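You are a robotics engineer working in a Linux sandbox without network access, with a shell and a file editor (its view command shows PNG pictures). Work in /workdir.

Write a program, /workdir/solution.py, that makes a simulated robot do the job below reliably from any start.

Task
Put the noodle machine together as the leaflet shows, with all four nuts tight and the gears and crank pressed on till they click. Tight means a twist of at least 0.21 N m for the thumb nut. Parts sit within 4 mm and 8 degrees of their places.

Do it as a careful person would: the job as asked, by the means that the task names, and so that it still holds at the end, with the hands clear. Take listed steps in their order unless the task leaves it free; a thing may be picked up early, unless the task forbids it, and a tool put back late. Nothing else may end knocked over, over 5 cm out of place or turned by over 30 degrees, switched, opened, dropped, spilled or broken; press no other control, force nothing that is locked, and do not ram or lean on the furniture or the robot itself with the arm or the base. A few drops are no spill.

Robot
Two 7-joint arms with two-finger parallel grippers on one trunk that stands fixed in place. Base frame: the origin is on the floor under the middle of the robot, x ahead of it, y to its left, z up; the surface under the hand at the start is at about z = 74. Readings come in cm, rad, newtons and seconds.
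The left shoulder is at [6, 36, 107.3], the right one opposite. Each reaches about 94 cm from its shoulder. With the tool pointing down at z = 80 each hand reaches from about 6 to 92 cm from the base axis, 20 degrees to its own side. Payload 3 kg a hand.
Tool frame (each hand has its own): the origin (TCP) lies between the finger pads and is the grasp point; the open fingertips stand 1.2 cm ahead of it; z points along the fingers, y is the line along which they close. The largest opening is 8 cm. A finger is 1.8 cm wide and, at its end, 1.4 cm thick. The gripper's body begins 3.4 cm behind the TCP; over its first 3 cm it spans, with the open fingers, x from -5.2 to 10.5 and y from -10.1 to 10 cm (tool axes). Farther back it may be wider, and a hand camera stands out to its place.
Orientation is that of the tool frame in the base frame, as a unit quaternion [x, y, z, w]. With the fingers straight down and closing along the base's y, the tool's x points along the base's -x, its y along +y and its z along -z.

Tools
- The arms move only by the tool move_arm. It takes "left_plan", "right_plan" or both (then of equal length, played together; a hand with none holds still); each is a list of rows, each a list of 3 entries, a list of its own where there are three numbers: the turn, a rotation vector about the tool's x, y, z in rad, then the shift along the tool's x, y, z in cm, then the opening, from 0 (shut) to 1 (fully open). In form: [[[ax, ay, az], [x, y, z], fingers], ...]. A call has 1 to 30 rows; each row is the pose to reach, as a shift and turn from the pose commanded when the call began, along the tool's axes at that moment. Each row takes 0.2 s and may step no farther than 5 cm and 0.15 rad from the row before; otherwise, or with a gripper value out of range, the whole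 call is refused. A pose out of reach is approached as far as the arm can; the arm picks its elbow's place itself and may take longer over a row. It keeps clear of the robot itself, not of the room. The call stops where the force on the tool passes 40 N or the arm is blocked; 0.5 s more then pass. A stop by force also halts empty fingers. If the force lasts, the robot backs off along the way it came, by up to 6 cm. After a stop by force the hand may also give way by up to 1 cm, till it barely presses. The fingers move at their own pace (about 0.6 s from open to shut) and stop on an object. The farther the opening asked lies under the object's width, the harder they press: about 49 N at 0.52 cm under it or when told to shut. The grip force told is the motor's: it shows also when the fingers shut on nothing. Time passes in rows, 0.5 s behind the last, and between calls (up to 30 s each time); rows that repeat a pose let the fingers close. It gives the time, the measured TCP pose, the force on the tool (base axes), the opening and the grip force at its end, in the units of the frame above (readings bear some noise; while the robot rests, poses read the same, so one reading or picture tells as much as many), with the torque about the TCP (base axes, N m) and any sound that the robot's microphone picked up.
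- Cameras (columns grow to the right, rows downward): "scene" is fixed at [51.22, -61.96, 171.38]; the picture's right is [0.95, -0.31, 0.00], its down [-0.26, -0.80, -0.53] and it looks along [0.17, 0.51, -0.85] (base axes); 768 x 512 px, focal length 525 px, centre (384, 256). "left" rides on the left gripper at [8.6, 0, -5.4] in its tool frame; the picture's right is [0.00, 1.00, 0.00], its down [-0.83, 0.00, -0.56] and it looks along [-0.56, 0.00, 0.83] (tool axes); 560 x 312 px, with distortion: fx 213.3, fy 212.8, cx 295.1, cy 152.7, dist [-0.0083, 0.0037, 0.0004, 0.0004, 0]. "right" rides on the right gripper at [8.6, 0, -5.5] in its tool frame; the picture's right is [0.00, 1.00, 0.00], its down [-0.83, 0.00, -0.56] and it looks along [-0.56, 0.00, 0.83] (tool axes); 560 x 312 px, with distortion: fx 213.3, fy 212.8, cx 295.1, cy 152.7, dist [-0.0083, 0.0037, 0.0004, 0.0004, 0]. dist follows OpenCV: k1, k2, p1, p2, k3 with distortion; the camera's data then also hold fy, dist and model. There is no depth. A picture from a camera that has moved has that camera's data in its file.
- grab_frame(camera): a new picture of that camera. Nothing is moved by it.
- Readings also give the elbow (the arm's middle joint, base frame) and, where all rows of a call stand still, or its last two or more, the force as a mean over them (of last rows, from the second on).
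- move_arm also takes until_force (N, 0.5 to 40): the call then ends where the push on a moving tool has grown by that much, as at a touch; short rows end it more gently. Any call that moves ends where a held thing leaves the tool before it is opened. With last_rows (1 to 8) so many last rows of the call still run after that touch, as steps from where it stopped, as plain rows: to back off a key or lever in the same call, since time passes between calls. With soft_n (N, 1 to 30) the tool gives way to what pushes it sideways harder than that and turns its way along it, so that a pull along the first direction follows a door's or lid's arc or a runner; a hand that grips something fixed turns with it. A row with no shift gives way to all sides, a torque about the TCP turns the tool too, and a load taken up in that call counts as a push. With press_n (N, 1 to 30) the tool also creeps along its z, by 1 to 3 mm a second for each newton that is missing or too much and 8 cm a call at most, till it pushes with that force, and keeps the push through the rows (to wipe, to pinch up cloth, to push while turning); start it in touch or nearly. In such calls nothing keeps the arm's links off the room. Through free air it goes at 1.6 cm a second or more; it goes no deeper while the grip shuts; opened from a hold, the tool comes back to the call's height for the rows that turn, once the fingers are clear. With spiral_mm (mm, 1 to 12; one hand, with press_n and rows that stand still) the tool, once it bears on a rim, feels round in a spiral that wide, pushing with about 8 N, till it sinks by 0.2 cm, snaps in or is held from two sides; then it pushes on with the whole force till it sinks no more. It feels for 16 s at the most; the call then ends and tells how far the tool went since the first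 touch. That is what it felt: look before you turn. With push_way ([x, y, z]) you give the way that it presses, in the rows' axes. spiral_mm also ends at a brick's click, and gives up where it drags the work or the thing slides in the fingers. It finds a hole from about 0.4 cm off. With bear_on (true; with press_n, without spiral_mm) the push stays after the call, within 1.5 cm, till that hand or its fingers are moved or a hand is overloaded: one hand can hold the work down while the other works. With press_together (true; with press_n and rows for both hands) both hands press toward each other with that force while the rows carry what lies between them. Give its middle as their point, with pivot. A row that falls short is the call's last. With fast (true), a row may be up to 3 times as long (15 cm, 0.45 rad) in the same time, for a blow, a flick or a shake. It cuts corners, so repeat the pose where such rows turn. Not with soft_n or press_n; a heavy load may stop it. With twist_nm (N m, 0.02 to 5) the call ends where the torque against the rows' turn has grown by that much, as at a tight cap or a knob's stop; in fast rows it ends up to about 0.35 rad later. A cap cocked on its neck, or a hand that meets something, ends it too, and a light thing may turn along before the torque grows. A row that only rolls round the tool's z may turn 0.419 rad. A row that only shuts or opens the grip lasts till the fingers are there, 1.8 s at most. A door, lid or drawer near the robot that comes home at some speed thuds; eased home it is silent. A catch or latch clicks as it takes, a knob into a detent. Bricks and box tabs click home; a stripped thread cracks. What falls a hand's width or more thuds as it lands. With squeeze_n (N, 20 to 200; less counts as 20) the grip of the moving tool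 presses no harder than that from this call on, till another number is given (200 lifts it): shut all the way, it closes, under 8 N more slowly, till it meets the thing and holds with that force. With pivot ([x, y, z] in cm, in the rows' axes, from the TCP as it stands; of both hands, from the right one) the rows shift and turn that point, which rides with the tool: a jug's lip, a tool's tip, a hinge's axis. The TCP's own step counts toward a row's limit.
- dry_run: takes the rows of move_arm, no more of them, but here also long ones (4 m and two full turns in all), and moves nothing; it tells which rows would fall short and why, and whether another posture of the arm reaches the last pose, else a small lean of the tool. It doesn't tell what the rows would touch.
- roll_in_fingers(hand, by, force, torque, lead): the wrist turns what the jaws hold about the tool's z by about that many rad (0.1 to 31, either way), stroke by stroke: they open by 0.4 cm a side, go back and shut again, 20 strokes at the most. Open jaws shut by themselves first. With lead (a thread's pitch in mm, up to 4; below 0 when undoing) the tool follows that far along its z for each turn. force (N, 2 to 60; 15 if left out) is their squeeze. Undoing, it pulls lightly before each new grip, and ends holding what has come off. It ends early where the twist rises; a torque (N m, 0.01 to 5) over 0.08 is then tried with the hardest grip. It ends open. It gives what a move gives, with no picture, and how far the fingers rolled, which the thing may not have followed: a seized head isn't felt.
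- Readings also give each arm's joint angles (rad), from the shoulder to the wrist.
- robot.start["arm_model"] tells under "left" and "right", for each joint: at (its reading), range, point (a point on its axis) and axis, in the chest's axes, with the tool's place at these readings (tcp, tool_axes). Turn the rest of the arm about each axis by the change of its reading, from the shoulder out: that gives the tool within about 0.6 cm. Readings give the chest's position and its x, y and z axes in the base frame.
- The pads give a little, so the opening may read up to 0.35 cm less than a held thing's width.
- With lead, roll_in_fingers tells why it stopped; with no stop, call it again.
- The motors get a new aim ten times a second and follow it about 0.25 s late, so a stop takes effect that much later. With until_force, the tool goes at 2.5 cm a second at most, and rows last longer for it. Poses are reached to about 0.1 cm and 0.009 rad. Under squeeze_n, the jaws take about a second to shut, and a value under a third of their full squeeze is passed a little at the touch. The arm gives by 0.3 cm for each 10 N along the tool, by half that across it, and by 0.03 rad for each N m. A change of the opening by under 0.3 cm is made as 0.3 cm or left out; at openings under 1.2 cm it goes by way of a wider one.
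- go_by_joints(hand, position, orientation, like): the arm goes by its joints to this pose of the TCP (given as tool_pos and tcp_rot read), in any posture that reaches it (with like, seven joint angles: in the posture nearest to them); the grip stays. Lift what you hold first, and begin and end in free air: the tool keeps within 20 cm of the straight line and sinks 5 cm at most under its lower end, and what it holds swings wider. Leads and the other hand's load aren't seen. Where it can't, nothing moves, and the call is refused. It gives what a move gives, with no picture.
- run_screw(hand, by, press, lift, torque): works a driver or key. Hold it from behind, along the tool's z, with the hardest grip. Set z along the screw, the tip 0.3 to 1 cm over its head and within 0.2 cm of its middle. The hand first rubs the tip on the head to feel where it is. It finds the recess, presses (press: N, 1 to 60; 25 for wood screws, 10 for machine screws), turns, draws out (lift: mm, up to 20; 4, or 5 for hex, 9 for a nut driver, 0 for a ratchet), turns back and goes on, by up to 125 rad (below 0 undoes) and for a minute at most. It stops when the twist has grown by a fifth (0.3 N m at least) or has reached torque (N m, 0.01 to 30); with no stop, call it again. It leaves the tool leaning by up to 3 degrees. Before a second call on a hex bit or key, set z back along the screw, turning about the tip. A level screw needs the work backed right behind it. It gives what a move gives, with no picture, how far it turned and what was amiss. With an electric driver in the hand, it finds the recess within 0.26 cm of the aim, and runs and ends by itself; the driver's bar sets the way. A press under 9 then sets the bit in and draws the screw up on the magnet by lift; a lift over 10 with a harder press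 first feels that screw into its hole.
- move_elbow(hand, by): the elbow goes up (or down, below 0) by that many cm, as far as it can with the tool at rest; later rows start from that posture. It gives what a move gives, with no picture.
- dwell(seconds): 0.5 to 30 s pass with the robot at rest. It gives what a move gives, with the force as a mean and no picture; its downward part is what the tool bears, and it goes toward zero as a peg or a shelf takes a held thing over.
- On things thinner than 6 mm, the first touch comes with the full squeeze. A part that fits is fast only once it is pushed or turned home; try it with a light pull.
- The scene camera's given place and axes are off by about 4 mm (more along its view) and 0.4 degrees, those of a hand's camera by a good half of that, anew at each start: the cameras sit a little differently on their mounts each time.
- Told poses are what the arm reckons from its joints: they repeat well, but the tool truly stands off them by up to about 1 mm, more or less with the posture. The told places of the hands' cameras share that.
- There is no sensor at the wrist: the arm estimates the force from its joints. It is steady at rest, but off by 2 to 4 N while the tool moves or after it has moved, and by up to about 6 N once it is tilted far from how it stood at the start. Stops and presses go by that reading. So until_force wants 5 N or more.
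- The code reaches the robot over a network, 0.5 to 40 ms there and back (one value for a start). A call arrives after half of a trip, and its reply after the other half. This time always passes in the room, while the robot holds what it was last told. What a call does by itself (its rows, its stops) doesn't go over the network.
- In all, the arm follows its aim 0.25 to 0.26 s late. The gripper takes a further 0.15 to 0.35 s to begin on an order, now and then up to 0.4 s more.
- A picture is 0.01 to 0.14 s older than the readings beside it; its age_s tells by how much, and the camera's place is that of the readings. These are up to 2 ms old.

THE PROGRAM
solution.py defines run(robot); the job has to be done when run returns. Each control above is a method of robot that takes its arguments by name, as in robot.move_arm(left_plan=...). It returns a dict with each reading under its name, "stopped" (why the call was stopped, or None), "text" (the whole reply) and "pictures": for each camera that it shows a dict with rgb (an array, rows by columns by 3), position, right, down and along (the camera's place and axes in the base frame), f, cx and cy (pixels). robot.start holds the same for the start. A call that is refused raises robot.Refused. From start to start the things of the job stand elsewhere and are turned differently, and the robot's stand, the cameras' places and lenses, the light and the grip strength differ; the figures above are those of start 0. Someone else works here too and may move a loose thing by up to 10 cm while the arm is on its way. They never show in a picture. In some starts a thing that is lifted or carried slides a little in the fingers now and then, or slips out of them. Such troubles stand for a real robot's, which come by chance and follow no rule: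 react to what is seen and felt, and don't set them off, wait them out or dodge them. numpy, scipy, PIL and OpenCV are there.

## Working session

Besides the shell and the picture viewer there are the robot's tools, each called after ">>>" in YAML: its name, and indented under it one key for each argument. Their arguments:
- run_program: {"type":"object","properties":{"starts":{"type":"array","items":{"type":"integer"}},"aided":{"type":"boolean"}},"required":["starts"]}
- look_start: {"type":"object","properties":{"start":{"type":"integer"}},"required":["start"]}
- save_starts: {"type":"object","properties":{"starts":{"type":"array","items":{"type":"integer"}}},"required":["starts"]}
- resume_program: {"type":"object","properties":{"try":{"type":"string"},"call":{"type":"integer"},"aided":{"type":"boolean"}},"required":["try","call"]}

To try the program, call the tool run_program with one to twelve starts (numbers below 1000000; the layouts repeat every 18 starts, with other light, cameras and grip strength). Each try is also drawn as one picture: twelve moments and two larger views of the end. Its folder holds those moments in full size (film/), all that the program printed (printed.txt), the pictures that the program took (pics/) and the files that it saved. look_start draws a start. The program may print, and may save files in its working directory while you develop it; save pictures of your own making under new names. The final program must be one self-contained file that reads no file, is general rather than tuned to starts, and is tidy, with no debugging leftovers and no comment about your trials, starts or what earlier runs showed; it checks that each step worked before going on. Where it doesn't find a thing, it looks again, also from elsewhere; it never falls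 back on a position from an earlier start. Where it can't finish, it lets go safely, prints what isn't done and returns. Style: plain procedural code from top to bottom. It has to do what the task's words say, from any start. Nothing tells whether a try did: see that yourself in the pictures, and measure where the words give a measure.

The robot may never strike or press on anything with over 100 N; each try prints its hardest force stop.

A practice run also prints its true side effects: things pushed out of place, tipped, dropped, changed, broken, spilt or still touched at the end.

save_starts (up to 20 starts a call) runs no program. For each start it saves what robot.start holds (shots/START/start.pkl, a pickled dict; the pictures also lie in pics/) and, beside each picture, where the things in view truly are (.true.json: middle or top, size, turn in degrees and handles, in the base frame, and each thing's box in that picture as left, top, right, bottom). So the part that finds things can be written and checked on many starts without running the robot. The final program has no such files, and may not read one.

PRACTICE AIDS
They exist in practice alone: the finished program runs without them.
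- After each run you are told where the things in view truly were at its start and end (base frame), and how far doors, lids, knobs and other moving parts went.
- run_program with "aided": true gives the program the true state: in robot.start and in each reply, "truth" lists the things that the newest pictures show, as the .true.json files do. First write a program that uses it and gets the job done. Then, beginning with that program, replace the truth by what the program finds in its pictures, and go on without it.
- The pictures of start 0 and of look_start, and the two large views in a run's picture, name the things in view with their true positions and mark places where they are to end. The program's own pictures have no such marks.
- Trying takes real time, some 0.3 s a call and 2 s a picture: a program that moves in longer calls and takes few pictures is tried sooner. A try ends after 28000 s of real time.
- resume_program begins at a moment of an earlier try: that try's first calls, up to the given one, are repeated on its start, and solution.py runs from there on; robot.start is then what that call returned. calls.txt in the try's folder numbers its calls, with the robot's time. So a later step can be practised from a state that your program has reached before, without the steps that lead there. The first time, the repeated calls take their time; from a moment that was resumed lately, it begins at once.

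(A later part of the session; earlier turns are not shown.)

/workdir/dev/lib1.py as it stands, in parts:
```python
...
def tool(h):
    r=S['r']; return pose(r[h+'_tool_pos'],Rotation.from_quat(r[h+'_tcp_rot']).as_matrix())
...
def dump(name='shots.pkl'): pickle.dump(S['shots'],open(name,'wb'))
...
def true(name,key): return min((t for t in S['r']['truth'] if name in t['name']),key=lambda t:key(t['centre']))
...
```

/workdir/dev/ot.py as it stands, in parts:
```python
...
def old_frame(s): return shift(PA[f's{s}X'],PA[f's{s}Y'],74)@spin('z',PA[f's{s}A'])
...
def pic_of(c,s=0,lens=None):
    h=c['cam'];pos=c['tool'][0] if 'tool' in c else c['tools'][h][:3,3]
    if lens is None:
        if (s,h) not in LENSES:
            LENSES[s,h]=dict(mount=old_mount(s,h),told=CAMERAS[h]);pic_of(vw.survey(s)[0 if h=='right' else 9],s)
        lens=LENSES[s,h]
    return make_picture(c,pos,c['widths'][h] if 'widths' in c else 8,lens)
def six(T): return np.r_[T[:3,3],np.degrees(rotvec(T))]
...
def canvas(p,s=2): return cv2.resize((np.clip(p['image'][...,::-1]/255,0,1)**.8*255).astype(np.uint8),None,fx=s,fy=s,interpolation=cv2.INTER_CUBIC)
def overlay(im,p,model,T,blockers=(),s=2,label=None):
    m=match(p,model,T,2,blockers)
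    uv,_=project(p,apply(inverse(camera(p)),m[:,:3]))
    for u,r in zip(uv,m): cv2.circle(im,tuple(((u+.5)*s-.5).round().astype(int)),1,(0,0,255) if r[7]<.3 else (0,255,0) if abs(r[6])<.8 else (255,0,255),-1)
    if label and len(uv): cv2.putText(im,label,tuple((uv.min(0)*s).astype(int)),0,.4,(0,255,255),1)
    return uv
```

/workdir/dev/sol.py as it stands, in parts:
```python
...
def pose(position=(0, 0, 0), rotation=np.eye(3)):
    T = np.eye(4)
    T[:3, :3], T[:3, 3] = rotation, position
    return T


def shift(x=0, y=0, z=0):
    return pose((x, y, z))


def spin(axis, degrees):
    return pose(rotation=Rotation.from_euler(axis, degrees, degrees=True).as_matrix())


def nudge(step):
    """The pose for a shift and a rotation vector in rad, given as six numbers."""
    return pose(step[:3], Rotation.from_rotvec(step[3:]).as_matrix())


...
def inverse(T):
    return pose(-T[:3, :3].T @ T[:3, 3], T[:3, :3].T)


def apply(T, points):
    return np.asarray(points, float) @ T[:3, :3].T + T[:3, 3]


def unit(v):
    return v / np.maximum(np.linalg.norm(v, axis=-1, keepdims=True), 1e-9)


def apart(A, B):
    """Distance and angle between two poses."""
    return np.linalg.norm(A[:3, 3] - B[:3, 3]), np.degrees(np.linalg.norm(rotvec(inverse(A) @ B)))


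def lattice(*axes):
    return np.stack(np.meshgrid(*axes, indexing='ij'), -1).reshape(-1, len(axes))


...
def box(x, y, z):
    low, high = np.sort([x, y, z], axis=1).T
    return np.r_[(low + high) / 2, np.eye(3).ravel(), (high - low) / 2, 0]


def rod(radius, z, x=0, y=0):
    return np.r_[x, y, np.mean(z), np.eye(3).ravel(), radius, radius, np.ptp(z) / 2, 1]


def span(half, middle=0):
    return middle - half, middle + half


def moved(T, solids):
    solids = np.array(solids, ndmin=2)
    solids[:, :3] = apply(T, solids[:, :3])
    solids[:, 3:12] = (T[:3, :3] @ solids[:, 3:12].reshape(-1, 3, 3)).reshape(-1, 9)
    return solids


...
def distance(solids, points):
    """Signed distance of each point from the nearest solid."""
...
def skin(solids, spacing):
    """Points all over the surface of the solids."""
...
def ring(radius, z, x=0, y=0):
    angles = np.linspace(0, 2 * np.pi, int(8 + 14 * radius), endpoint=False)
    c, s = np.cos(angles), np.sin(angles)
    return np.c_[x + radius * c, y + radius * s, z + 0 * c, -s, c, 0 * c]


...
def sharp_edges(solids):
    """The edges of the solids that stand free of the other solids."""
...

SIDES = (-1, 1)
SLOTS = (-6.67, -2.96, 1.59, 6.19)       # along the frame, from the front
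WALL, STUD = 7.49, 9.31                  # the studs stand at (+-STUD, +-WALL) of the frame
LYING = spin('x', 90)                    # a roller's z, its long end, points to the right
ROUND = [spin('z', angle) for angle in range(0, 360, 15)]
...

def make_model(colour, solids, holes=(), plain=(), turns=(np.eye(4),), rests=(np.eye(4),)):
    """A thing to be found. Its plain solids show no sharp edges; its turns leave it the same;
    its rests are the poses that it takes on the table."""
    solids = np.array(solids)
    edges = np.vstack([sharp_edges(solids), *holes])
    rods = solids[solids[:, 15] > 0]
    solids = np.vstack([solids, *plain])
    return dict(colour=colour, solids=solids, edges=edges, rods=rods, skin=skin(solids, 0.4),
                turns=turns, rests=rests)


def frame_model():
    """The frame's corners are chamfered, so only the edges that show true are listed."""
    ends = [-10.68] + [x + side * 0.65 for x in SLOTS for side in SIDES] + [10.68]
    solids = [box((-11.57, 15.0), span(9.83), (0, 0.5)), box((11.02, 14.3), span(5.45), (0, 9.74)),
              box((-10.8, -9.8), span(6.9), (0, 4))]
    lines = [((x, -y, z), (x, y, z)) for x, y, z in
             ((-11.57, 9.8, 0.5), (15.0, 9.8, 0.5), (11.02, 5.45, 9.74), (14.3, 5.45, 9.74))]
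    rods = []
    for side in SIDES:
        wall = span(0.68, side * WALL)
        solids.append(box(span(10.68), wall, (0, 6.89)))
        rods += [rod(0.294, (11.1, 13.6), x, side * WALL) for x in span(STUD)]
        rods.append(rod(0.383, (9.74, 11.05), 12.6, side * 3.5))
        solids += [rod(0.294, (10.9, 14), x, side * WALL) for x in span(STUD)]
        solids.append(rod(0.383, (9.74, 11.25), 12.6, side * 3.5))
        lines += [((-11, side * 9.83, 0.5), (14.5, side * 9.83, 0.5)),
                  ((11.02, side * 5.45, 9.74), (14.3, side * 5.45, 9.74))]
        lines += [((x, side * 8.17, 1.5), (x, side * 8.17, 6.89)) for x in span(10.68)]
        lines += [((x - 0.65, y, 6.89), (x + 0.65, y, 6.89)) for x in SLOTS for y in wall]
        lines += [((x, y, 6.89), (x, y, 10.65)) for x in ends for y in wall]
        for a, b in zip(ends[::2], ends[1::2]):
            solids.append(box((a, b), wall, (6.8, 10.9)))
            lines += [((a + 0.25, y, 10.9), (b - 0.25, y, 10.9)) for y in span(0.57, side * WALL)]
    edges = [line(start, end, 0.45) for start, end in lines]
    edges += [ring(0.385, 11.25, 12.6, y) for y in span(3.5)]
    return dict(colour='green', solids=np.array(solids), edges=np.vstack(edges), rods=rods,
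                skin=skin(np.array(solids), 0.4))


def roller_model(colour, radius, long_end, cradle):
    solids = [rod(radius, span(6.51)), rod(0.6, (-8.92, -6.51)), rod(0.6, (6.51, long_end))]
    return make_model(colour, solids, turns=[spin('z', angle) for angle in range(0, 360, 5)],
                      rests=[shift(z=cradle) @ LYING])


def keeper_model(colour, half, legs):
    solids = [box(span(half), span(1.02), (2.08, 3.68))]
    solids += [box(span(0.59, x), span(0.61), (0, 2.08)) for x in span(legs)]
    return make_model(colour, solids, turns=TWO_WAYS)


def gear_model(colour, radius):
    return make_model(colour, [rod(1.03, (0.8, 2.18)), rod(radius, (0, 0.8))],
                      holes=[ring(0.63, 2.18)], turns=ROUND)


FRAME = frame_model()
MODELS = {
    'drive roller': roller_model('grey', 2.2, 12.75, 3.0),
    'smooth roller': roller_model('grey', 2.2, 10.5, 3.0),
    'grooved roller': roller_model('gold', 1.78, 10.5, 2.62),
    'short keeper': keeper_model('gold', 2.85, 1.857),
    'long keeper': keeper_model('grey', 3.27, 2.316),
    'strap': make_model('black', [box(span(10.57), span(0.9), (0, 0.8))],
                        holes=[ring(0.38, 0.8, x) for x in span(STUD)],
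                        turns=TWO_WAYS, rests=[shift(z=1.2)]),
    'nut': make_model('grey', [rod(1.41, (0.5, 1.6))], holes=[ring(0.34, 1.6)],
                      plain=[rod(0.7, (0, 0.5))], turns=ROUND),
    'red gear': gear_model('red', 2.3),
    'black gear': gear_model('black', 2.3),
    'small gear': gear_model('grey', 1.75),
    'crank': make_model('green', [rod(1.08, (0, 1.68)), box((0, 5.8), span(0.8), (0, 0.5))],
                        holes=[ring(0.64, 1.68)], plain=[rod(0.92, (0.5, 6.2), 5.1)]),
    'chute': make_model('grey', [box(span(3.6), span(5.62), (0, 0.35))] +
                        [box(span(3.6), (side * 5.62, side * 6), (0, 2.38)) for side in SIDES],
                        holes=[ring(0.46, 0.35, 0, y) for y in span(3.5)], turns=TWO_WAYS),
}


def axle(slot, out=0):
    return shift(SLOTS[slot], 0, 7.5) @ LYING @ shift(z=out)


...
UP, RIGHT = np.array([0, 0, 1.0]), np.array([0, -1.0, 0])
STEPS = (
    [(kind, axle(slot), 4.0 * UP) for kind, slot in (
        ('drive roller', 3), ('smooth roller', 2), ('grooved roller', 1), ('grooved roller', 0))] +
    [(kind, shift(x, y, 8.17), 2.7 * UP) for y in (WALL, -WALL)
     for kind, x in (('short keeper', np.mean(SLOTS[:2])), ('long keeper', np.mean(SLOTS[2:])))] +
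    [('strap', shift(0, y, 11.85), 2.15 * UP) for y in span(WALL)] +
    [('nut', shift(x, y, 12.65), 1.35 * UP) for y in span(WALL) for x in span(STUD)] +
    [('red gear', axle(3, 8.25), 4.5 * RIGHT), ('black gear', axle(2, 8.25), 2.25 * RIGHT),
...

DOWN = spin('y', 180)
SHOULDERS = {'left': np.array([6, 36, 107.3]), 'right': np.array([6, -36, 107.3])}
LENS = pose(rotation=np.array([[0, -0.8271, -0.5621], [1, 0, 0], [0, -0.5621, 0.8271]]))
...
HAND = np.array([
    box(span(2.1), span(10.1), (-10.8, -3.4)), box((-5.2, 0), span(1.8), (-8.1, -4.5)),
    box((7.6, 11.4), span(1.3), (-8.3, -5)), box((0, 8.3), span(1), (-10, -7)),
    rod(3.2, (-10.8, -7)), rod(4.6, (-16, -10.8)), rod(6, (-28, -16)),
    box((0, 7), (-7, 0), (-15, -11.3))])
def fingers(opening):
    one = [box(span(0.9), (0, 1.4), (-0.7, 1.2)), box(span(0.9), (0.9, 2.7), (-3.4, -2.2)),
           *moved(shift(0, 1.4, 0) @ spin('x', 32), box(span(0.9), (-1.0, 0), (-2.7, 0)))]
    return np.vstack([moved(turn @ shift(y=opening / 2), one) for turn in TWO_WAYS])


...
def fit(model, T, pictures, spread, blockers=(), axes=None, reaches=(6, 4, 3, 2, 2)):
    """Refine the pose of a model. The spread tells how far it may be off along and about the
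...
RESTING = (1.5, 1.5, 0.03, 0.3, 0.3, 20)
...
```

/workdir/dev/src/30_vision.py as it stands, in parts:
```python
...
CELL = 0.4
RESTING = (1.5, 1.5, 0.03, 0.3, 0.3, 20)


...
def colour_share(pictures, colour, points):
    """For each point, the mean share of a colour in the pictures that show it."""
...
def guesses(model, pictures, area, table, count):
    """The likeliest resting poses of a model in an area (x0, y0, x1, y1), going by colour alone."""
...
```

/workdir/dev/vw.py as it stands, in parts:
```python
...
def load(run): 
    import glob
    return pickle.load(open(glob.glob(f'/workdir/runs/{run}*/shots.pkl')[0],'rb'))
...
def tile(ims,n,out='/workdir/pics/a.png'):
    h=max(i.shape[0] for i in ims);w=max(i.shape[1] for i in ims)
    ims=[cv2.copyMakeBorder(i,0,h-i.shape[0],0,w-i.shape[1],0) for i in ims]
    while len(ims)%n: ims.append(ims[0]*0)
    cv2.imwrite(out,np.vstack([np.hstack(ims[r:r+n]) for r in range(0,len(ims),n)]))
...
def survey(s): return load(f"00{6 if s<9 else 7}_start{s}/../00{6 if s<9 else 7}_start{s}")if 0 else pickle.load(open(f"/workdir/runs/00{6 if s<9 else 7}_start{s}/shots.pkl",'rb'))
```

```bash
cd /workdir/dev && cat > t12.py <<'E'
from ot import *
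import sys,collections
COUNT=collections.Counter(k for k,_,_ in STEPS)
out={}
for s in eval(sys.argv[1]):
    sv=vw.survey(s);th=json.load(open(f'../shots/{s}/pics/000_scene.true.json'))['things'];F=old_frame(s);t=time.time()
    bl=[moved(F,FRAME['solids'])]
    for kind,m in MODELS.items():
        left='roller' in kind or kind=='strap';pics=[pic_of(sv[i],s) for i in((9,10,11) if left else (0,1,2))]
        area=(52,5,98,50) if left else (52,-58,98,0)
        res=[]
        for T,sc in guesses(m,pics,area,74,COUNT[kind]+(6 if m['colour']=='grey' else 2)):
            T2,q=fit(m,T,pics,RESTING,bl);res.append((q,sc,T2,apart(T,T2)))
        out[s,kind]=res
    print(s,round(time.time()-t,1),end='; ')
pickle.dump(out,open('det.pkl','wb'))
E
python3 t12.py "range(18)"; cat > t13.py <<'E'
from ot import *
import collections
COUNT=collections.Counter(k for k,_,_ in STEPS)
out=pickle.load(open('det.pkl','rb'))
for kind in MODELS:
    print(kind)
    L=[sorted(out[s,kind],key=lambda r:-r[0])+[(0,0,0,(0,0))]*5 for s in range(18)];n=COUNT[kind]
    print('  worst in ',*[f'{l[n-1][0]:.2f}/{l[n-1][1]:.2f}'.replace('0.','.') for l in L])
    print('  best out ',*[f'{l[n][0]:.2f}/{l[n][1]:.2f}'.replace('0.','.') for l in L])
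    print('  moved',np.max([r[3] for l in L for r in l[:n]],0))
E
python3 t13.py
```

```text
0 14.4; 1 14.7; 2 15.4; 3 14.7; 4 14.8; 5 14.7; 6 14.7; 7 14.4; 8 15.5; 9 14.6; 10 14.1; 11 14.2; 12 14.7; 13 14.1; 14 13.1; 15 14.3; 16 14.4; 17 14.3; drive roller
  worst in  .64/.83 .64/.79 .58/.84 .57/.82 .62/.79 .68/.79 .64/.82 .59/.83 .50/.82 .66/.90 .61/.85 .59/.81 .57/.82 .58/.79 .65/.81 .66/.79 .52/.82 .51/.83
  best out  .64/.86 .62/.83 .55/.79 .55/.75 .58/.74 .64/.82 .61/.74 .58/.81 .49/.86 .61/.83 .53/.78 .56/.85 .54/.77 .56/.72 .62/.80 .63/.79 .52/.80 .50/.75
  moved [0.8  2.72]
smooth roller
  worst in  .70/.86 .71/.82 .62/.90 .63/.86 .67/.83 .72/.88 .71/.87 .65/.88 .57/.86 .67/.88 .58/.82 .65/.88 .62/.83 .64/.86 .68/.86 .71/.82 .57/.86 .58/.87
  best out  .63/.85 .64/.77 .59/.86 .59/.79 .63/.77 .67/.76 .66/.79 .60/.83 .52/.78 .64/.87 .58/.85 .59/.82 .58/.83 .57/.89 .62/.76 .66/.77 .53/.78 .49/.84
  moved [0.66 2.98]
grooved roller
  worst in  .68/.69 .69/.63 .65/.59 .63/.72 .65/.68 .70/.69 .71/.70 .68/.62 .61/.67 .68/.71 .65/.65 .60/.64 .64/.64 .65/.64 .66/.70 .70/.57 .62/.68 .58/.65
  best out  .63/.61 .63/.64 .62/.57 .61/.69 .63/.65 .70/.65 .67/.68 .67/.68 .56/.65 .60/.59 .65/.64 .60/.67 .60/.60 .64/.68 .64/.63 .66/.64 .58/.61 .55/.70
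  moved [0.72 5.25]
short keeper
  worst in  .77/.80 .77/.87 .68/.79 .76/.79 .69/.84 .72/.83 .60/.84 .68/.79 .72/.80 .66/.89 .71/.88 .69/.85 .65/.90 .70/.82 .70/.84 .76/.89 .71/.86 .79/.93
  best out  .53/.45 .40/.41 .51/.44 .39/.41 .36/.42 .47/.44 .43/.44 .33/.43 .27/.44 .28/.45 .36/.45 .51/.44 .42/.44 .32/.43 .47/.43 .41/.45 .49/.45 .49/.43
  moved [0.45 8.09]
long keeper
  worst in  .80/.87 .73/.92 .72/.91 .74/.89 .69/.83 .76/.90 .73/.92 .69/.86 .66/.84 .67/.87 .84/.89 .71/.94 .69/.92 .69/.92 .73/.83 .70/.88 .74/.91 .80/.91
  best out  .37/.64 .43/.62 .29/.62 .25/.69 .39/.55 .36/.59 .32/.71 .32/.66 .28/.62 .44/.56 .31/.65 .32/.65 .47/.55 .44/.67 .28/.63 .44/.63 .43/.62 .32/.65
  moved [0.42 8.02]
strap
  worst in  .78/.77 .81/.82 .71/.79 .62/.72 .78/.86 .88/.80 .86/.79 .79/.86 .67/.81 .74/.75 .78/.68 .78/.84 .80/.87 .78/.74 .83/.85 .88/.83 .63/.72 .68/.75
  best out  .71/.72 .67/.70 .62/.73 .61/.68 .68/.73 .73/.74 .74/.66 .68/.72 .61/.67 .60/.67 .74/.74 .62/.70 .68/.74 .66/.66 .75/.74 .75/.67 .57/.70 .57/.67
  moved [0.66 4.38]
nut
  worst in  .70/.88 .73/.89 .72/.86 .73/.89 .72/.92 .74/.87 .68/.86 .70/.91 .72/.88 .69/.93 .67/.86 .71/.91 .70/.95 .65/.90 .73/.87 .72/.90 .71/.85 .74/.86
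  best out  .51/.78 .47/.75 .55/.74 .54/.78 .51/.77 .48/.79 .48/.79 .47/.79 .45/.77 .47/.78 .52/.79 .50/.75 .47/.84 .45/.82 .52/.79 .51/.78 .51/.80 .52/.79
  moved [0.27 0.16]
red gear
  worst in  .75/.85 .77/.87 .81/.88 .74/.90 .76/.88 .72/.87 .78/.87 .70/.89 .76/.88 .74/.84 .71/.91 .74/.82 .62/.91 .67/.89 .74/.90 .72/.84 .80/.84 .77/.88
  best out  .18/.26 .15/.29 .16/.32 .16/.30 .15/.33 .14/.32 .14/.32 .12/.30 .16/.29 .17/.33 .14/.30 .17/.26 .08/.28 .11/.32 .13/.34 .13/.28 .19/.29 .17/.32
  moved [0.32 0.28]
black gear
  worst in  .70/.79 .68/.77 .67/.79 .68/.84 .65/.76 .64/.79 .62/.77 .61/.75 .71/.81 .64/.83 .63/.80 .67/.56 .58/.83 .61/.80 .69/.83 .65/.77 .65/.73 .69/.81
  best out  .00/.00 .16/.25 .15/.30 .13/.30 .15/.26 .00/.00 .00/.00 .12/.28 .12/.31 .17/.25 .00/.00 .00/.00 .12/.25 .00/.00 .17/.26 .00/.00 .00/.00 .00/.00
  moved [0.36 0.22]
small gear
  worst in  .77/.79 .75/.72 .75/.75 .74/.74 .74/.74 .75/.75 .76/.76 .74/.78 .78/.76 .74/.80 .76/.79 .75/.73 .70/.83 .72/.82 .80/.82 .74/.75 .77/.78 .76/.76
  best out  .37/.62 .33/.58 .34/.61 .32/.64 .34/.66 .32/.61 .30/.67 .33/.62 .32/.63 .36/.64 .45/.61 .30/.59 .37/.64 .42/.66 .33/.63 .33/.62 .34/.67 .33/.63
  moved [0.42 0.12]
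crank
  worst in  .86/.70 .81/.70 .76/.72 .79/.75 .77/.79 .75/.72 .85/.70 .73/.67 .78/.71 .78/.74 .75/.64 .26/.75 .53/.72 .73/.74 .80/.71 .58/.76 .77/.71 .54/.71
  best out  .25/.68 .19/.69 .27/.67 .24/.73 .24/.65 .18/.65 .21/.68 .28/.68 .23/.65 .24/.66 .22/.63 .16/.74 .20/.62 .22/.63 .18/.68 .17/.71 .27/.72 .29/.65
  moved [ 0.49 10.11]
chute
  worst in  .72/.93 .80/.92 .82/.93 .80/.95 .71/.89 .83/.92 .75/.92 .73/.92 .80/.94 .84/.95 .81/.95 .81/.95 .78/.96 .77/.96 .82/.96 .82/.95 .80/.95 .83/.93
  best out  .33/.70 .38/.67 .36/.73 .30/.75 .30/.70 .39/.62 .36/.67 .36/.70 .29/.76 .32/.76 .32/.63 .32/.81 .31/.69 .33/.47 .30/.64 .38/.49 .32/.73 .33/.71
  moved [0.66 4.52]
```

```bash
cd /workdir/dev && python3 - <<'E'
p='src/20_models.py';s=open(p).read()
a=s.index('def make_model');b=s.index('def frame_model')
s=s[:a]+'''def make_model(colour, solids, grasps, holes=(), plain=(), turns=(np.eye(4),), rests=(np.eye(4),)):
    """A part. Its plain solids show no sharp edges, its turns leave it the same, and its rests
    are the poses that it takes on the table, the first being the one to set it down in."""
    solids = np.array(solids)
    edges = np.vstack([sharp_edges(solids), *holes])
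    rods = solids[solids[:, 15] > 0]
    solids = np.vstack([solids, *plain])
    return dict(colour=colour, solids=solids, edges=edges, rods=rods, skin=skin(solids, 0.45),
                turns=turns, rests=rests, grasps=sorted(grasps, key=lambda grasp: grasp['cost']))


def make_grasp(point, width, yaw=0, lean=0, cost=0, seats=True):
    """The tool's pose on a part. A positive lean lowers the camera's side of the hand.
    A grasp that does not seat the part serves only to shift it on the table."""
    return dict(tool=pose(point) @ spin('z', yaw) @ spin('y', -lean) @ DOWN, width=width,
                cost=cost + abs(lean) / 30, seats=seats)


'''+s[b:]
a=s.index('def roller_model');b=s.index('def axle')
s=s[:a]+'''def roller_model(colour, radius, long_end, cradle):
    solids = [rod(radius, span(6.51)), rod(0.6, (-8.92, -6.51)), rod(0.6, (6.51, long_end))]
    grasps = [make_grasp((0, -y * np.sign(yaw), 0.4), 2 * radius, yaw, cost=y + (yaw > 0))
              for yaw in (-90, 90) for y in (0, 0.5, 1)]
    for grasp in grasps:
        grasp['tool'] = inverse(LYING) @ grasp['tool']
    return make_model(colour, solids, grasps, turns=[spin('z', a) for a in range(0, 360, 5)],
                      rests=[shift(z=z) @ LYING for z in (radius, cradle)])


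def keeper_model(colour, half, legs):
    solids = [box(span(half), span(1.02), (2.08, 3.68))]
    solids += [box(span(0.59, x), span(0.61), (0, 2.08)) for x in span(legs)]
    leans = (0, 10, -10, 20, -20, 30, -30, -40)
    grasps = [make_grasp((x, 0, 3.25 + 0.008 * abs(lean)), 2.04, 0, lean, cost=abs(x) / 2)
              for x in (0, -1.4, 1.4) for lean in leans]
    grasps += [make_grasp((0, 0, 3.1), 2 * half, 90, lean, cost=1, seats=False) for lean in leans]
    return make_model(colour, solids, grasps, turns=TWO_WAYS)


def strap_model():
    grasps = [make_grasp((-1.3, 0, 1.0), 1.8)]
    return make_model('black', [box(span(10.57), span(0.9), (0, 0.8))], grasps, turns=TWO_WAYS,
                      holes=[ring(0.38, 0.8, x) for x in span(STUD)], rests=[shift(z=1.2)])


def nut_model():
    grasps = [make_grasp((0, 0, 1.7 + 0.004 * abs(lean)), 2.8, 0, lean, seats=lean == 0)
              for lean in (0, 10, -10, 20, -20, -30, -40)]
    return make_model('grey', [rod(1.41, (0.5, 1.6))], grasps, holes=[ring(0.34, 1.6)],
                      plain=[rod(0.7, (0, 0.5))], turns=ROUND)


def hub_grasps(height):
    """Leaning grasps keep the wrist off the table once the hub's axis lies level."""
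    grasps = [make_grasp((0, 0, height + 0.01 * abs(lean)), 2.1, 0, lean, seats=lean > 0)
              for lean in (0, 10, 15, 20, 25, 30, -10, -20, -30, -40)]
    return grasps


def gear_model(colour, radius):
    return make_model(colour, [rod(1.03, (0.8, 2.18)), rod(radius, (0, 0.8))], hub_grasps(2.2),
                      holes=[ring(0.63, 2.18)], turns=ROUND)


def crank_model():
    return make_model('green', [rod(1.08, (0, 1.68)), box((0, 5.8), span(0.8), (0, 0.5))],
                      hub_grasps(1.8), holes=[ring(0.64, 1.68)], plain=[rod(0.92, (0.5, 6.2), 5.1)])


def chute_model():
    solids = [box(span(3.6), span(5.62), (0, 0.35))]
    solids += [box(span(3.6), span(0.19, y), (0, 2.38)) for y in span(5.81)]
    grasps = [make_grasp((x, -5.81, 2.3), 0.38, yaw, lean, cost=abs(x) / 2) for x in (0, -1, 1)
              for yaw in (0, 180) for lean in (0, 8, -8, 16, -16, 24, -24, -32, -40)]
    return make_model('grey', solids, grasps, turns=TWO_WAYS,
                      holes=[ring(0.46, 0.35, 0, y) for y in span(3.5)])


FRAME = frame_model()
MODELS = {
    'drive roller': roller_model('grey', 2.2, 12.75, 3.0),
    'smooth roller': roller_model('grey', 2.2, 10.5, 3.0),
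    'grooved roller': roller_model('gold', 1.78, 10.5, 2.62),
    'short keeper': keeper_model('gold', 2.85, 1.857),
    'long keeper': keeper_model('grey', 3.27, 2.316),
    'strap': strap_model(),
    'nut': nut_model(),
    'red gear': gear_model('red', 2.3),
    'black gear': gear_model('black', 2.3),
    'small gear': gear_model('grey', 1.75),
    'crank': crank_model(),
    'chute': chute_model(),
}


'''+s[b:]
s=s.replace("DOWN = spin('y', 180)\n","").replace("SIDES = (-1, 1)\n","SIDES = (-1, 1)\nDOWN = spin('y', 180)                    # the tool points down, its camera toward the robot\n")
s=s.replace("skin=skin(np.array(solids), 0.4))","skin=skin(np.array(solids), 0.5))")
s=s.replace("[('nut', shift(x, y, 12.65), 1.35 * UP) for y in span(WALL) for x in span(STUD)]","[('nut', shift(x, y, 12.65), 1.35 * UP) for y in (WALL, -WALL) for x in (STUD, -STUD)]")
open(p,'w').write(s)
E
cat > src/40_planning.py <<'E'
# ------------------------------------------------------------------ what is known

STATE = {}      # the robot, its last readings, and per hand: lens, frame pose, aimed opening
PARTS = []      # each: kind, model, pose T (None while lost), and whether it is fitted


def table():
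    return STATE['frame'][2, 3]


def others(part):
    """The frame and every other part whose place is known, as models with poses."""
    return [(FRAME, STATE['frame'])] + [(other['model'], other['T']) for other in PARTS
                                        if other is not part and other['T'] is not None]


def blockers(part):
    return [moved(T, model['solids']) for model, T in others(part)]


def obstacles(part):
    points = np.vstack([apply(T, model['skin']) for model, T in others(part)])
    return points[points[:, 2] > table() + 0.3]


# ------------------------------------------------------------------ reach and room

STANDOFF = 7            # a part is looked at from this far back along the tool
PLAY = 0.9              # the fingers open this much wider than the part


def slack(hand, T):
    """How much farther the arm could stretch at a pose of the tool."""
    wrist = T[:3, 3] - 20.7 * T[:3, 2] - SHOULDERS[hand]
    along = wrist @ T[:3, 2]
    return 71.9 - np.hypot(along, np.linalg.norm(wrist - along * T[:3, 2]) - 8.8)


def attitude(hand, T):
    """The tool's tilt from straight down (x, y) and its yaw, in rad and without a jump within the
    wrist's range, and how far that yaw lies from the middle of the range."""
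    tilt = unit(np.cross((0, 0, -1), T[:3, 2])) * np.arccos(np.clip(-T[2, 2], -1, 1))
    level = nudge(np.r_[0, 0, 0, -tilt]) @ T @ DOWN
    out = T[:3, 3] - SHOULDERS[hand]
    middle = np.arctan2(out[1], out[0]) + (0.785 if hand == 'right' else -0.785)
    off = (np.arctan2(level[1, 0], level[0, 0]) - middle + np.pi) % (2 * np.pi) - np.pi
    return np.r_[tilt[:2], middle + off], off


def gap(solids, T, points):
    """The room, up to 2 cm, between solids at a pose and the table or any of the points."""
    solids = moved(T, solids)
    reach = (np.abs(solids[:, 3:12].reshape(-1, 3, 3)) * solids[:, None, 12:15]).sum(2)
    rods = solids[:, 15] > 0
    slope = np.abs(solids[rods, 11])
    reach[rods, 2] = solids[rods, 14] * slope + solids[rods, 12] * np.sqrt(1 - np.minimum(slope, 1) ** 2)
    low, high = (solids[:, :3] - reach).min(0), (solids[:, :3] + reach).max(0)
    points = points[points[:, 2] > low[2] - 2]
    points = points[((points > low - 2) & (points < high + 2)).all(1)]
    return min(2, low[2] - table(), distance(solids, points).min(initial=2))


def strain(hand, T):
    """What a pose of the tool costs the arm; endless where it is out of reach."""
    (tilt_x, tilt_y, _), off = attitude(hand, T)
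    spare = min(slack(hand, T), slack(hand, T @ shift(z=-STANDOFF)) + 0.2)
    if spare < 0.1 or abs(off) > 2.75 or T[2, 2] > 0:
        return np.inf
    return max(0, 1 - spare) + 0.3 * np.hypot(tilt_x, tilt_y) + 0.1 * off ** 2


def crowding(T, width, points, way):
    """What it costs that the hand comes close to things on its way in; endless where it hits."""
    tips = np.vstack([fingers(width), fingers(width + PLAY)])
    cost = 0
    for back in (0, 0.35, 0.7, 1):
        at = pose(back * way) @ T
        body_gap, tip_gap = gap(HAND, at, points), gap(tips, at, points)
        if body_gap < 0.2 or tip_gap < 0.03:
            return np.inf
        cost = max(cost, 3 * max(0, 1 - body_gap / 1.2) ** 2 + 3 * max(0, 1 - tip_gap / 0.3) ** 2)
    return cost


def best_hold(hand, part, grasp, goal, points, limit=np.inf):
    """The cheapest pose of the tool that holds the part at a goal with a grasp, and its cost."""
    options = [(pose(drop * UP) @ goal['T'] @ turn @ grasp['tool'], drop)
               for turn in goal.get('turns', part['model']['turns']) for drop in goal.get('drops', [0])]
    costs = [strain(hand, T) + 1.5 * drop if T[2, 2] <= 0 else np.inf for T, drop in options]
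    best = limit, None
    for index in np.argsort(costs):
        T = options[index][0]
        if costs[index] >= best[0]:
            break
        cost = costs[index] + crowding(T, grasp['width'], points, goal.get('way', -STANDOFF * T[:3, 2]))
        if cost < best[0]:
            best = cost, T
    return best if best[1] is not None else (np.inf, None)


def best_carry(part, start, goal, points, limit=np.inf):
    """The cheapest hand and grasp that take the part from one place to another, or None.
    What is worked out for a place is kept with it, since it is tried with many others."""
    best = None
    for index, grasp in enumerate(part['model']['grasps']):
        for hand in SHOULDERS:
            cost = grasp['cost'] + (0.3 if hand != STATE['hand'] else 0)
            if 'way' in goal and not grasp['seats']:
                continue
            for place in sorted((start, goal), key=lambda place: place.get('spare', False)):
                if cost < limit:
                    if (hand, index) not in place:
                        place[hand, index] = best_hold(hand, part, grasp, place, points)
                    cost += place[hand, index][0]
            if cost < limit:
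                limit = cost
                best = dict(part=part, hand=hand, grasp=grasp, tool=start[hand, index][1],
                            goal=goal, cost=cost)
    return best


def where_it_lies(part, T):
    """A strap may be taken with the hand leaning across it, for it rolls flat in the pads."""
    place = dict(T=T)
    if part['kind'] == 'strap':
        place['turns'] = [turn @ shift(z=0.4) @ spin('x', lean) @ shift(z=-0.4)
                          for turn in TWO_WAYS for lean in range(-20, 21, 2)]
    return place


def spare_places(part, points):
    """Free places for the part on the table among the other parts, the nearest first."""
    model, rest = part['model'], part['model']['rests'][0]
    spots = lattice(np.arange(50, 96, 2.0), np.arange(-60, 61, 2.0))
    spots = spots[[cv2.pointPolygonTest(STATE['bare'], tuple(spot), False) >= 0 for spot in spots]]
    yaws = [0] if len(model['turns']) > 2 and rest[2, 2] > 0.99 else range(0, 360 // min(len(model['turns']), 2), 45)
    for x, y in sorted(spots, key=lambda spot: np.linalg.norm(spot - part['T'][:2, 3])):
        for yaw in yaws:
            T = shift(x, y, table()) @ spin('z', yaw) @ rest
            if gap(model['solids'], shift(z=2) @ T, points + 2 * UP) > 1.5:
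                yield dict(where_it_lies(part, T), spare=True)


def plan_by_table(part, seat, points, limit):
    """The first leg of a way to the seat on which the part is set down and taken anew."""
    start, best, tried = where_it_lies(part, part['T']), None, 0
    for spare in spare_places(part, points):
        second = best_carry(part, spare, seat, points, limit)
        first = second and best_carry(part, start, spare, points, limit - second['cost'])
        if first:
            limit = first['cost'] + second['cost']
            best = dict(first, cost=limit)
        tried += best is not None
        if tried > 25:
            break
    return best


def plan(parts, seat):
    """Choose among like parts and plan the next carry: straight to the seat if that is easy."""
    seats = [dict(seat) for _ in parts]
    rooms = [obstacles(part) for part in parts]
    best = None
    for part, goal, points in zip(parts, seats, rooms):
        best = best_carry(part, where_it_lies(part, part['T']), goal, points,
                          best['cost'] if best else np.inf) or best
    if best is None or best['cost'] > 6:
        for part, goal, points in zip(parts, seats, rooms):
            best = plan_by_table(part, goal, points, best['cost'] if best else np.inf) or best
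    return best


def seat_of(kind, T, way):
    """A roller may be let go a little over its seat, where the fingers have more room."""
    seat = dict(T=STATE['frame'] @ T, way=STATE['frame'][:3, :3] @ (way + 1.2 * unit(way)), local=T)
    if 'roller' in kind:
        seat['drops'] = np.arange(0, 2.1, 0.25)
    return seat


E
cat >> src/30_vision.py <<'E'
def has_axle_ends(model, T, pictures):
    """From 0 to 1, whether a roller's axle ends where the model's does."""
    low, high = model['skin'][:, 2].min(), model['skin'][:, 2].max()
    heights = (low + 0.6, high - 0.6, low - 0.9, high + 1.0)
    grey = colour_share(pictures, 'grey', apply(T, [(0, 0, z) for z in heights]))
    return min(1, 0.3 + grey[:2].min()) * (1 - 0.7 * grey[2:].max())


def fit_about(model, T, pictures, spread, blockers, offsets, axes=None):
    """Fit a model; if the pictures bear that out poorly, also try from poses round about."""
    best = fit(model, T, pictures, spread, blockers, axes)
    axes = pose(T[:3, 3]) if axes is None else axes
    for offset in offsets if best[1] < 0.66 else ():
        other = fit(model, axes @ offset @ inverse(axes) @ T, pictures, spread, blockers, axes)
        if other[1] > best[1] + 0.03:
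            best = other
    return best


AROUND = [spin('z', angle) @ shift(0.7) @ spin('z', -angle) for angle in range(0, 360, 60)]


def sightings(kind, pictures, area, table, blockers, count):
    """Poses at which a kind of part seems to rest in an area, each with its merit."""
    model, found = MODELS[kind], []
    for rank, (T, _) in enumerate(guesses(model, pictures, area, table, 2 * count + 4)):
        T, merit = fit_about(model, T, pictures, RESTING, blockers, AROUND if rank < count else ())
        if 'roller' in kind:
            merit *= has_axle_ends(model, T, pictures)
        found.append((merit, kind, T))
    return found


def overlap(model, T, other, other_T):
    return distance(moved(other_T, other['solids']), apply(T, model['skin'][::3])).min() < -0.35


E
cat src/[0-9]*.py > sol.py; cat > t14.py <<'E'
from ot import *
import sys,collections
COUNT=collections.Counter(k for k,_,_ in STEPS)
out={}
for s in eval(sys.argv[1]):
    sv=vw.survey(s);th=json.load(open(f'../shots/{s}/pics/000_scene.true.json'))['things'];F=old_frame(s);t=time.time()
    bl=[moved(F,FRAME['solids'])];res=[];P=[[pic_of(sv[i],s) for i in ids] for ids in((0,1,2),(9,10,11))]
    for kind,m in MODELS.items():
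        left='roller' in kind or kind=='strap'
        res+=sightings(kind,P[left],(52,5,98,50) if left else (52,-58,98,0),74,bl,COUNT[kind])
    got=[]
    for q,k,T in sorted(res,key=lambda r:-r[0]):
        if sum(g[1]==k for g in got)<COUNT[k] and not any(overlap(MODELS[k],T,MODELS[g[1]],g[2]) for g in got): got.append((q,k,T))
    out[s]=got;err=[]
    for q,k,T in got:
        c=apply(T,(MODELS[k]['skin'].min(0)+MODELS[k]['skin'].max(0))/2);m=[np.abs(c-x['centre']).max() for x in th if k in x['name']]
        if m and k!='small gear': err.append(min(m))
    print(s,len(got),round(time.time()-t,1),'maxerr',np.max(err).round(2),[(k,round(float(q),2)) for q,k,T in got[-3:]])
pickle.dump(out,open(sys.argv[2],'wb'))
E
python3 t14.py "range(9)" lay0.pkl & python3 t14.py "range(9,18)" lay1.pkl; wait
```

```text
0 20 21.7 maxerr 0.82 [('nut', 0.7), ('drive roller', 0.64), ('grooved roller', 0.63)]
1 20 25.7 maxerr 0.82 [('drive roller', 0.62), ('grooved roller', 0.45), ('grooved roller', 0.43)]
2 20 25.4 maxerr 0.82 [('smooth roller', 0.62), ('drive roller', 0.53), ('grooved roller', 0.5)]
3 20 24.7 maxerr 0.82 [('smooth roller', 0.63), ('grooved roller', 0.52), ('drive roller', 0.51)]
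4 20 24.1 maxerr 0.82 [('black gear', 0.65), ('grooved roller', 0.63), ('drive roller', 0.58)]
5 20 22.3 maxerr 0.82 [('black gear', 0.64), ('drive roller', 0.64), ('grooved roller', 0.5)]
6 20 23.8 maxerr 0.82 [('black gear', 0.62), ('short keeper', 0.6), ('drive roller', 0.41)]
7 20 24.9 maxerr 0.82 [('black gear', 0.61), ('grooved roller', 0.55), ('drive roller', 0.38)]
8 20 24.8 maxerr 0.82 [('smooth roller', 0.57), ('drive roller', 0.49), ('grooved roller', 0.39)]
9 20 24.1 maxerr 0.82 [('short keeper', 0.66), ('black gear', 0.64), ('grooved roller', 0.56)]
10 20 26.0 maxerr 0.89 [('black gear', 0.63), ('drive roller', 0.61), ('smooth roller', 0.58)]
11 20 25.8 maxerr 0.82 [('grooved roller', 0.49), ('drive roller', 0.33), ('crank', 0.25)]
12 20 27.9 maxerr 0.82 [('black gear', 0.58), ('drive roller', 0.57), ('crank', 0.52)]
13 20 25.4 maxerr 0.82 [('smooth roller', 0.64), ('black gear', 0.61), ('drive roller', 0.56)]
14 20 22.3 maxerr 0.82 [('smooth roller', 0.68), ('drive roller', 0.65), ('grooved roller', 0.61)]
15 20 22.6 maxerr 0.82 [('grooved roller', 0.47), ('grooved roller', 0.45), ('drive roller', 0.33)]
16 20 25.4 maxerr 0.82 [('smooth roller', 0.57), ('grooved roller', 0.55), ('drive roller', 0.52)]
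17 20 24.4 maxerr 0.82 [('smooth roller', 0.58), ('grooved roller', 0.54), ('drive roller', 0.49)]
```

```bash
cd /workdir/dev && python3 - <<'E'
p='src/20_models.py';s=open(p).read()
s=s.replace("rests=[shift(z=z) @ LYING for z in (radius, cradle)])","rests=[shift(z=cradle) @ LYING])")
open(p,'w').write(s)
p='src/30_vision.py';s=open(p).read()
s=s.replace("RESTING = (1.5, 1.5, 0.03, 0.3, 0.3, 20)\n","")
s=s.replace("def sightings(",'''def resting(kind):
    """How far a guess at a resting part may be off. Rollers and straps lie at no fixed height."""
    return (1.5, 1.5, 1, 3, 3, 20) if 'roller' in kind or kind == 'strap' else (1.5, 1.5, 0.03, 0.3, 0.3, 20)


def sightings(''').replace("pictures, RESTING, blockers","pictures, resting(kind), blockers")
open(p,'w').write(s)
E
cat src/[0-9]*.py > sol.py; cat > t15.py <<'E'
from ot import *
ims=[]
for s in(11,12,15):
    sv=vw.survey(s);pics=[pic_of(sv[i],s) for i in(0,1,2)];m=MODELS['crank']
    g=guesses(m,pics,(52,-58,98,0),74,3);print([(six(T)[[0,1,5]],sc) for T,sc in g])
    T,q=fit(m,g[0][0],pics,resting('crank'));print(six(T),q)
    for p in pics[:2]:
        for X in(g[0][0],T):
            im=canvas(p,4);uv=overlay(im,p,m,X,s=4);c=(uv.mean(0)*4).astype(int);ims.append(im[max(c[1]-130,0):c[1]+130,max(c[0]-280,0):c[0]+150])
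vw.tile(ims,4)
for s in(7,8,11,15):
    sv=vw.survey(s);pics=[pic_of(sv[i],s) for i in(9,10,11)]
    for k in('drive roller','smooth roller','grooved roller'):
        m=MODELS[k];low, high = m['skin'][:, 2].min(), m['skin'][:, 2].max()
        for q,_,T in sightings(k,pics,(52,5,98,50),74,[],2)[:4]:
            print(s,k,round(q,2),T[:3,3],T[:3,2],colour_share(pics,'grey',apply(T,[(0,0,z) for z in(low + 0.6, high - 0.6, low - 0.9, high + 1.0)])))
E
python3 t15.py | head -45
```

```text
[(array([ 81.2 , -12.  , 171.43]), np.float32(0.76319784)), (array([ 70.8 , -12.  ,   8.57]), np.float32(0.73493934)), (array([ 78.8 , -12.  ,  17.14]), np.float32(0.7220057))]
[ 81.29 -12.16  74.     0.    -0.   175.3 ] 0.3226168424487568
[(array([  63.6 ,  -46.8 , -102.86]), np.float32(0.71131355)), (array([ 79.2 , -11.6 ,   8.57]), np.float32(0.6257627)), (array([ 62.4 , -50.4 ,  68.57]), np.float32(0.6112848))]
[ 63.37 -47.25  74.    -0.    -0.   -97.71] 0.5241069650508019
[(array([  58.8,  -43.6, -120. ]), np.float32(0.76287127)), (array([ 81.2 , -12.  , 171.43]), np.float32(0.6768285)), (array([ 78.8 , -12.  ,   8.57]), np.float32(0.6747029))]
[  58.73  -43.41   74.      0.     -0.   -116.49] 0.5777260989232164
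7 drive roller 0.59 [79.12 24.55 77.07] [ 0.12 -0.99 -0.01] [0.98 0.98 0.   0.  ]
7 drive roller 0.18 [72.41 23.79 77.02] [ 0.11 -0.99  0.  ] [0.98 0.   0.   0.  ]
7 drive roller 0.05 [72.41 23.8  77.03] [-0.11  0.99 -0.  ] [0.98 0.   0.98 0.  ]
7 drive roller 0.05 [79.12 24.54 77.07] [-0.12  0.99  0.  ] [0.98 0.   0.98 0.  ]
7 smooth roller 0.65 [72.41 23.8  77.02] [ 0.11 -0.99 -0.  ] [0.98 0.98 0.   0.  ]
7 smooth roller 0.19 [79.13 24.53 77.06] [ 0.11 -0.99 -0.  ] [0.98 0.98 0.   0.98]
7 smooth roller 0.06 [72.41 23.8  77.03] [-0.11  0.99 -0.  ] [0.98 0.   0.98 0.  ]
7 smooth roller 0.05 [79.12 24.54 77.07] [-0.12  0.99  0.  ] [0.98 0.   0.98 0.  ]
7 grooved roller 0.07 [58.89 22.35 76.42] [-0.11  0.99 -0.02] [0.98 0.   0.98 0.  ]
7 grooved roller 0.77 [58.89 22.32 76.34] [ 0.11 -0.99  0.02] [0.98 0.98 0.   0.  ]
7 grooved roller 0.06 [65.7  23.1  76.49] [-0.1   0.99 -0.02] [0.98 0.   0.98 0.  ]
7 grooved roller 0.69 [65.71 23.1  76.47] [ 0.1  -0.99  0.01] [0.98 0.98 0.   0.  ]
8 drive roller 0.5 [78.53 21.28 77.12] [-0.23 -0.97 -0.01] [0.98 0.98 0.   0.  ]
8 drive roller 0.15 [71.99 22.86 77.03] [-0.24 -0.97  0.  ] [0.98 0.   0.   0.  ]
8 drive roller 0.04 [78.52 21.28 77.13] [0.24 0.97 0.  ] [0.98 0.   0.98 0.  ]
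8 drive roller 0.05 [71.99 22.87 77.04] [ 0.24  0.97 -0.  ] [0.98 0.   0.98 0.  ]
8 smooth roller 0.57 [71.99 22.87 77.03] [-0.24 -0.97 -0.  ] [0.98 0.98 0.   0.  ]
8 smooth roller 0.16 [78.53 21.27 77.11] [-0.24 -0.97 -0.  ] [0.98 0.98 0.   0.98]
8 smooth roller 0.05 [71.99 22.87 77.04] [ 0.24  0.97 -0.  ] [0.98 0.   0.98 0.  ]
8 smooth roller 0.05 [78.52 21.29 77.13] [0.23 0.97 0.  ] [0.98 0.   0.98 0.  ]
8 grooved roller 0.7 [58.81 26.15 76.37] [-0.24 -0.97  0.02] [0.98 0.98 0.   0.  ]
8 grooved roller 0.06 [58.82 26.18 76.48] [ 0.24  0.97 -0.01] [0.98 0.   0.98 0.  ]
8 grooved roller 0.24 [65.32 24.56 76.54] [-0.28 -0.96 -0.  ] [0.98 0.31 0.   0.  ]
8 grooved roller 0.05 [65.43 24.57 76.67] [0.24 0.97 0.01] [0.98 0.   0.98 0.  ]
11 drive roller 0.56 [78.81 19.56 77.02] [-0.17 -0.98 -0.  ] [0.98 0.98 0.   0.  ]
11 drive roller 0.18 [72.15 20.74 76.99] [-0.18 -0.98  0.  ] [0.98 0.   0.   0.  ]
11 drive roller 0.05 [72.15 20.75 77.  ] [ 0.18  0.98 -0.  ] [0.98 0.   0.98 0.  ]
11 drive roller 0.05 [78.8  19.57 77.03] [0.18 0.98 0.  ] [0.98 0.   0.98 0.  ]
11 smooth roller 0.65 [72.15 20.74 76.98] [-0.18 -0.98 -0.  ] [0.98 0.98 0.   0.  ]
11 smooth roller 0.06 [72.15 20.75 76.99] [ 0.18  0.98 -0.  ] [0.98 0.   0.98 0.  ]
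11 smooth roller 0.18 [78.82 19.55 77.  ] [-0.18 -0.98 -0.  ] [0.98 0.98 0.   0.98]
11 smooth roller 0.05 [78.8  19.57 77.03] [ 0.18  0.98 -0.  ] [0.98 0.   0.98 0.  ]
11 grooved roller 0.06 [58.79 23.23 76.5 ] [ 0.18  0.98 -0.03] [0.98 0.   0.98 0.  ]
11 grooved roller 0.7 [58.78 23.16 76.35] [-0.18 -0.98  0.02] [0.98 0.98 0.   0.  ]
11 grooved roller 0.05 [65.48 22.03 76.65] [ 0.18  0.98 -0.01] [0.98 0.   0.98 0.  ]
11 grooved roller 0.6 [65.47 21.97 76.62] [-0.18 -0.98  0.  ] [0.98 0.98 0.   0.  ]
15 drive roller 0.19 [72.73 19.32 76.94] [-0.06 -1.    0.  ] [0.98 0.   0.   0.  ]
15 drive roller 0.67 [79.55 18.88 76.9 ] [-0.06 -1.   -0.  ] [0.98 0.98 0.   0.  ]
15 drive roller 0.05 [79.52 18.93 76.95] [ 0.06  1.   -0.01] [0.98 0.   0.98 0.  ]
```

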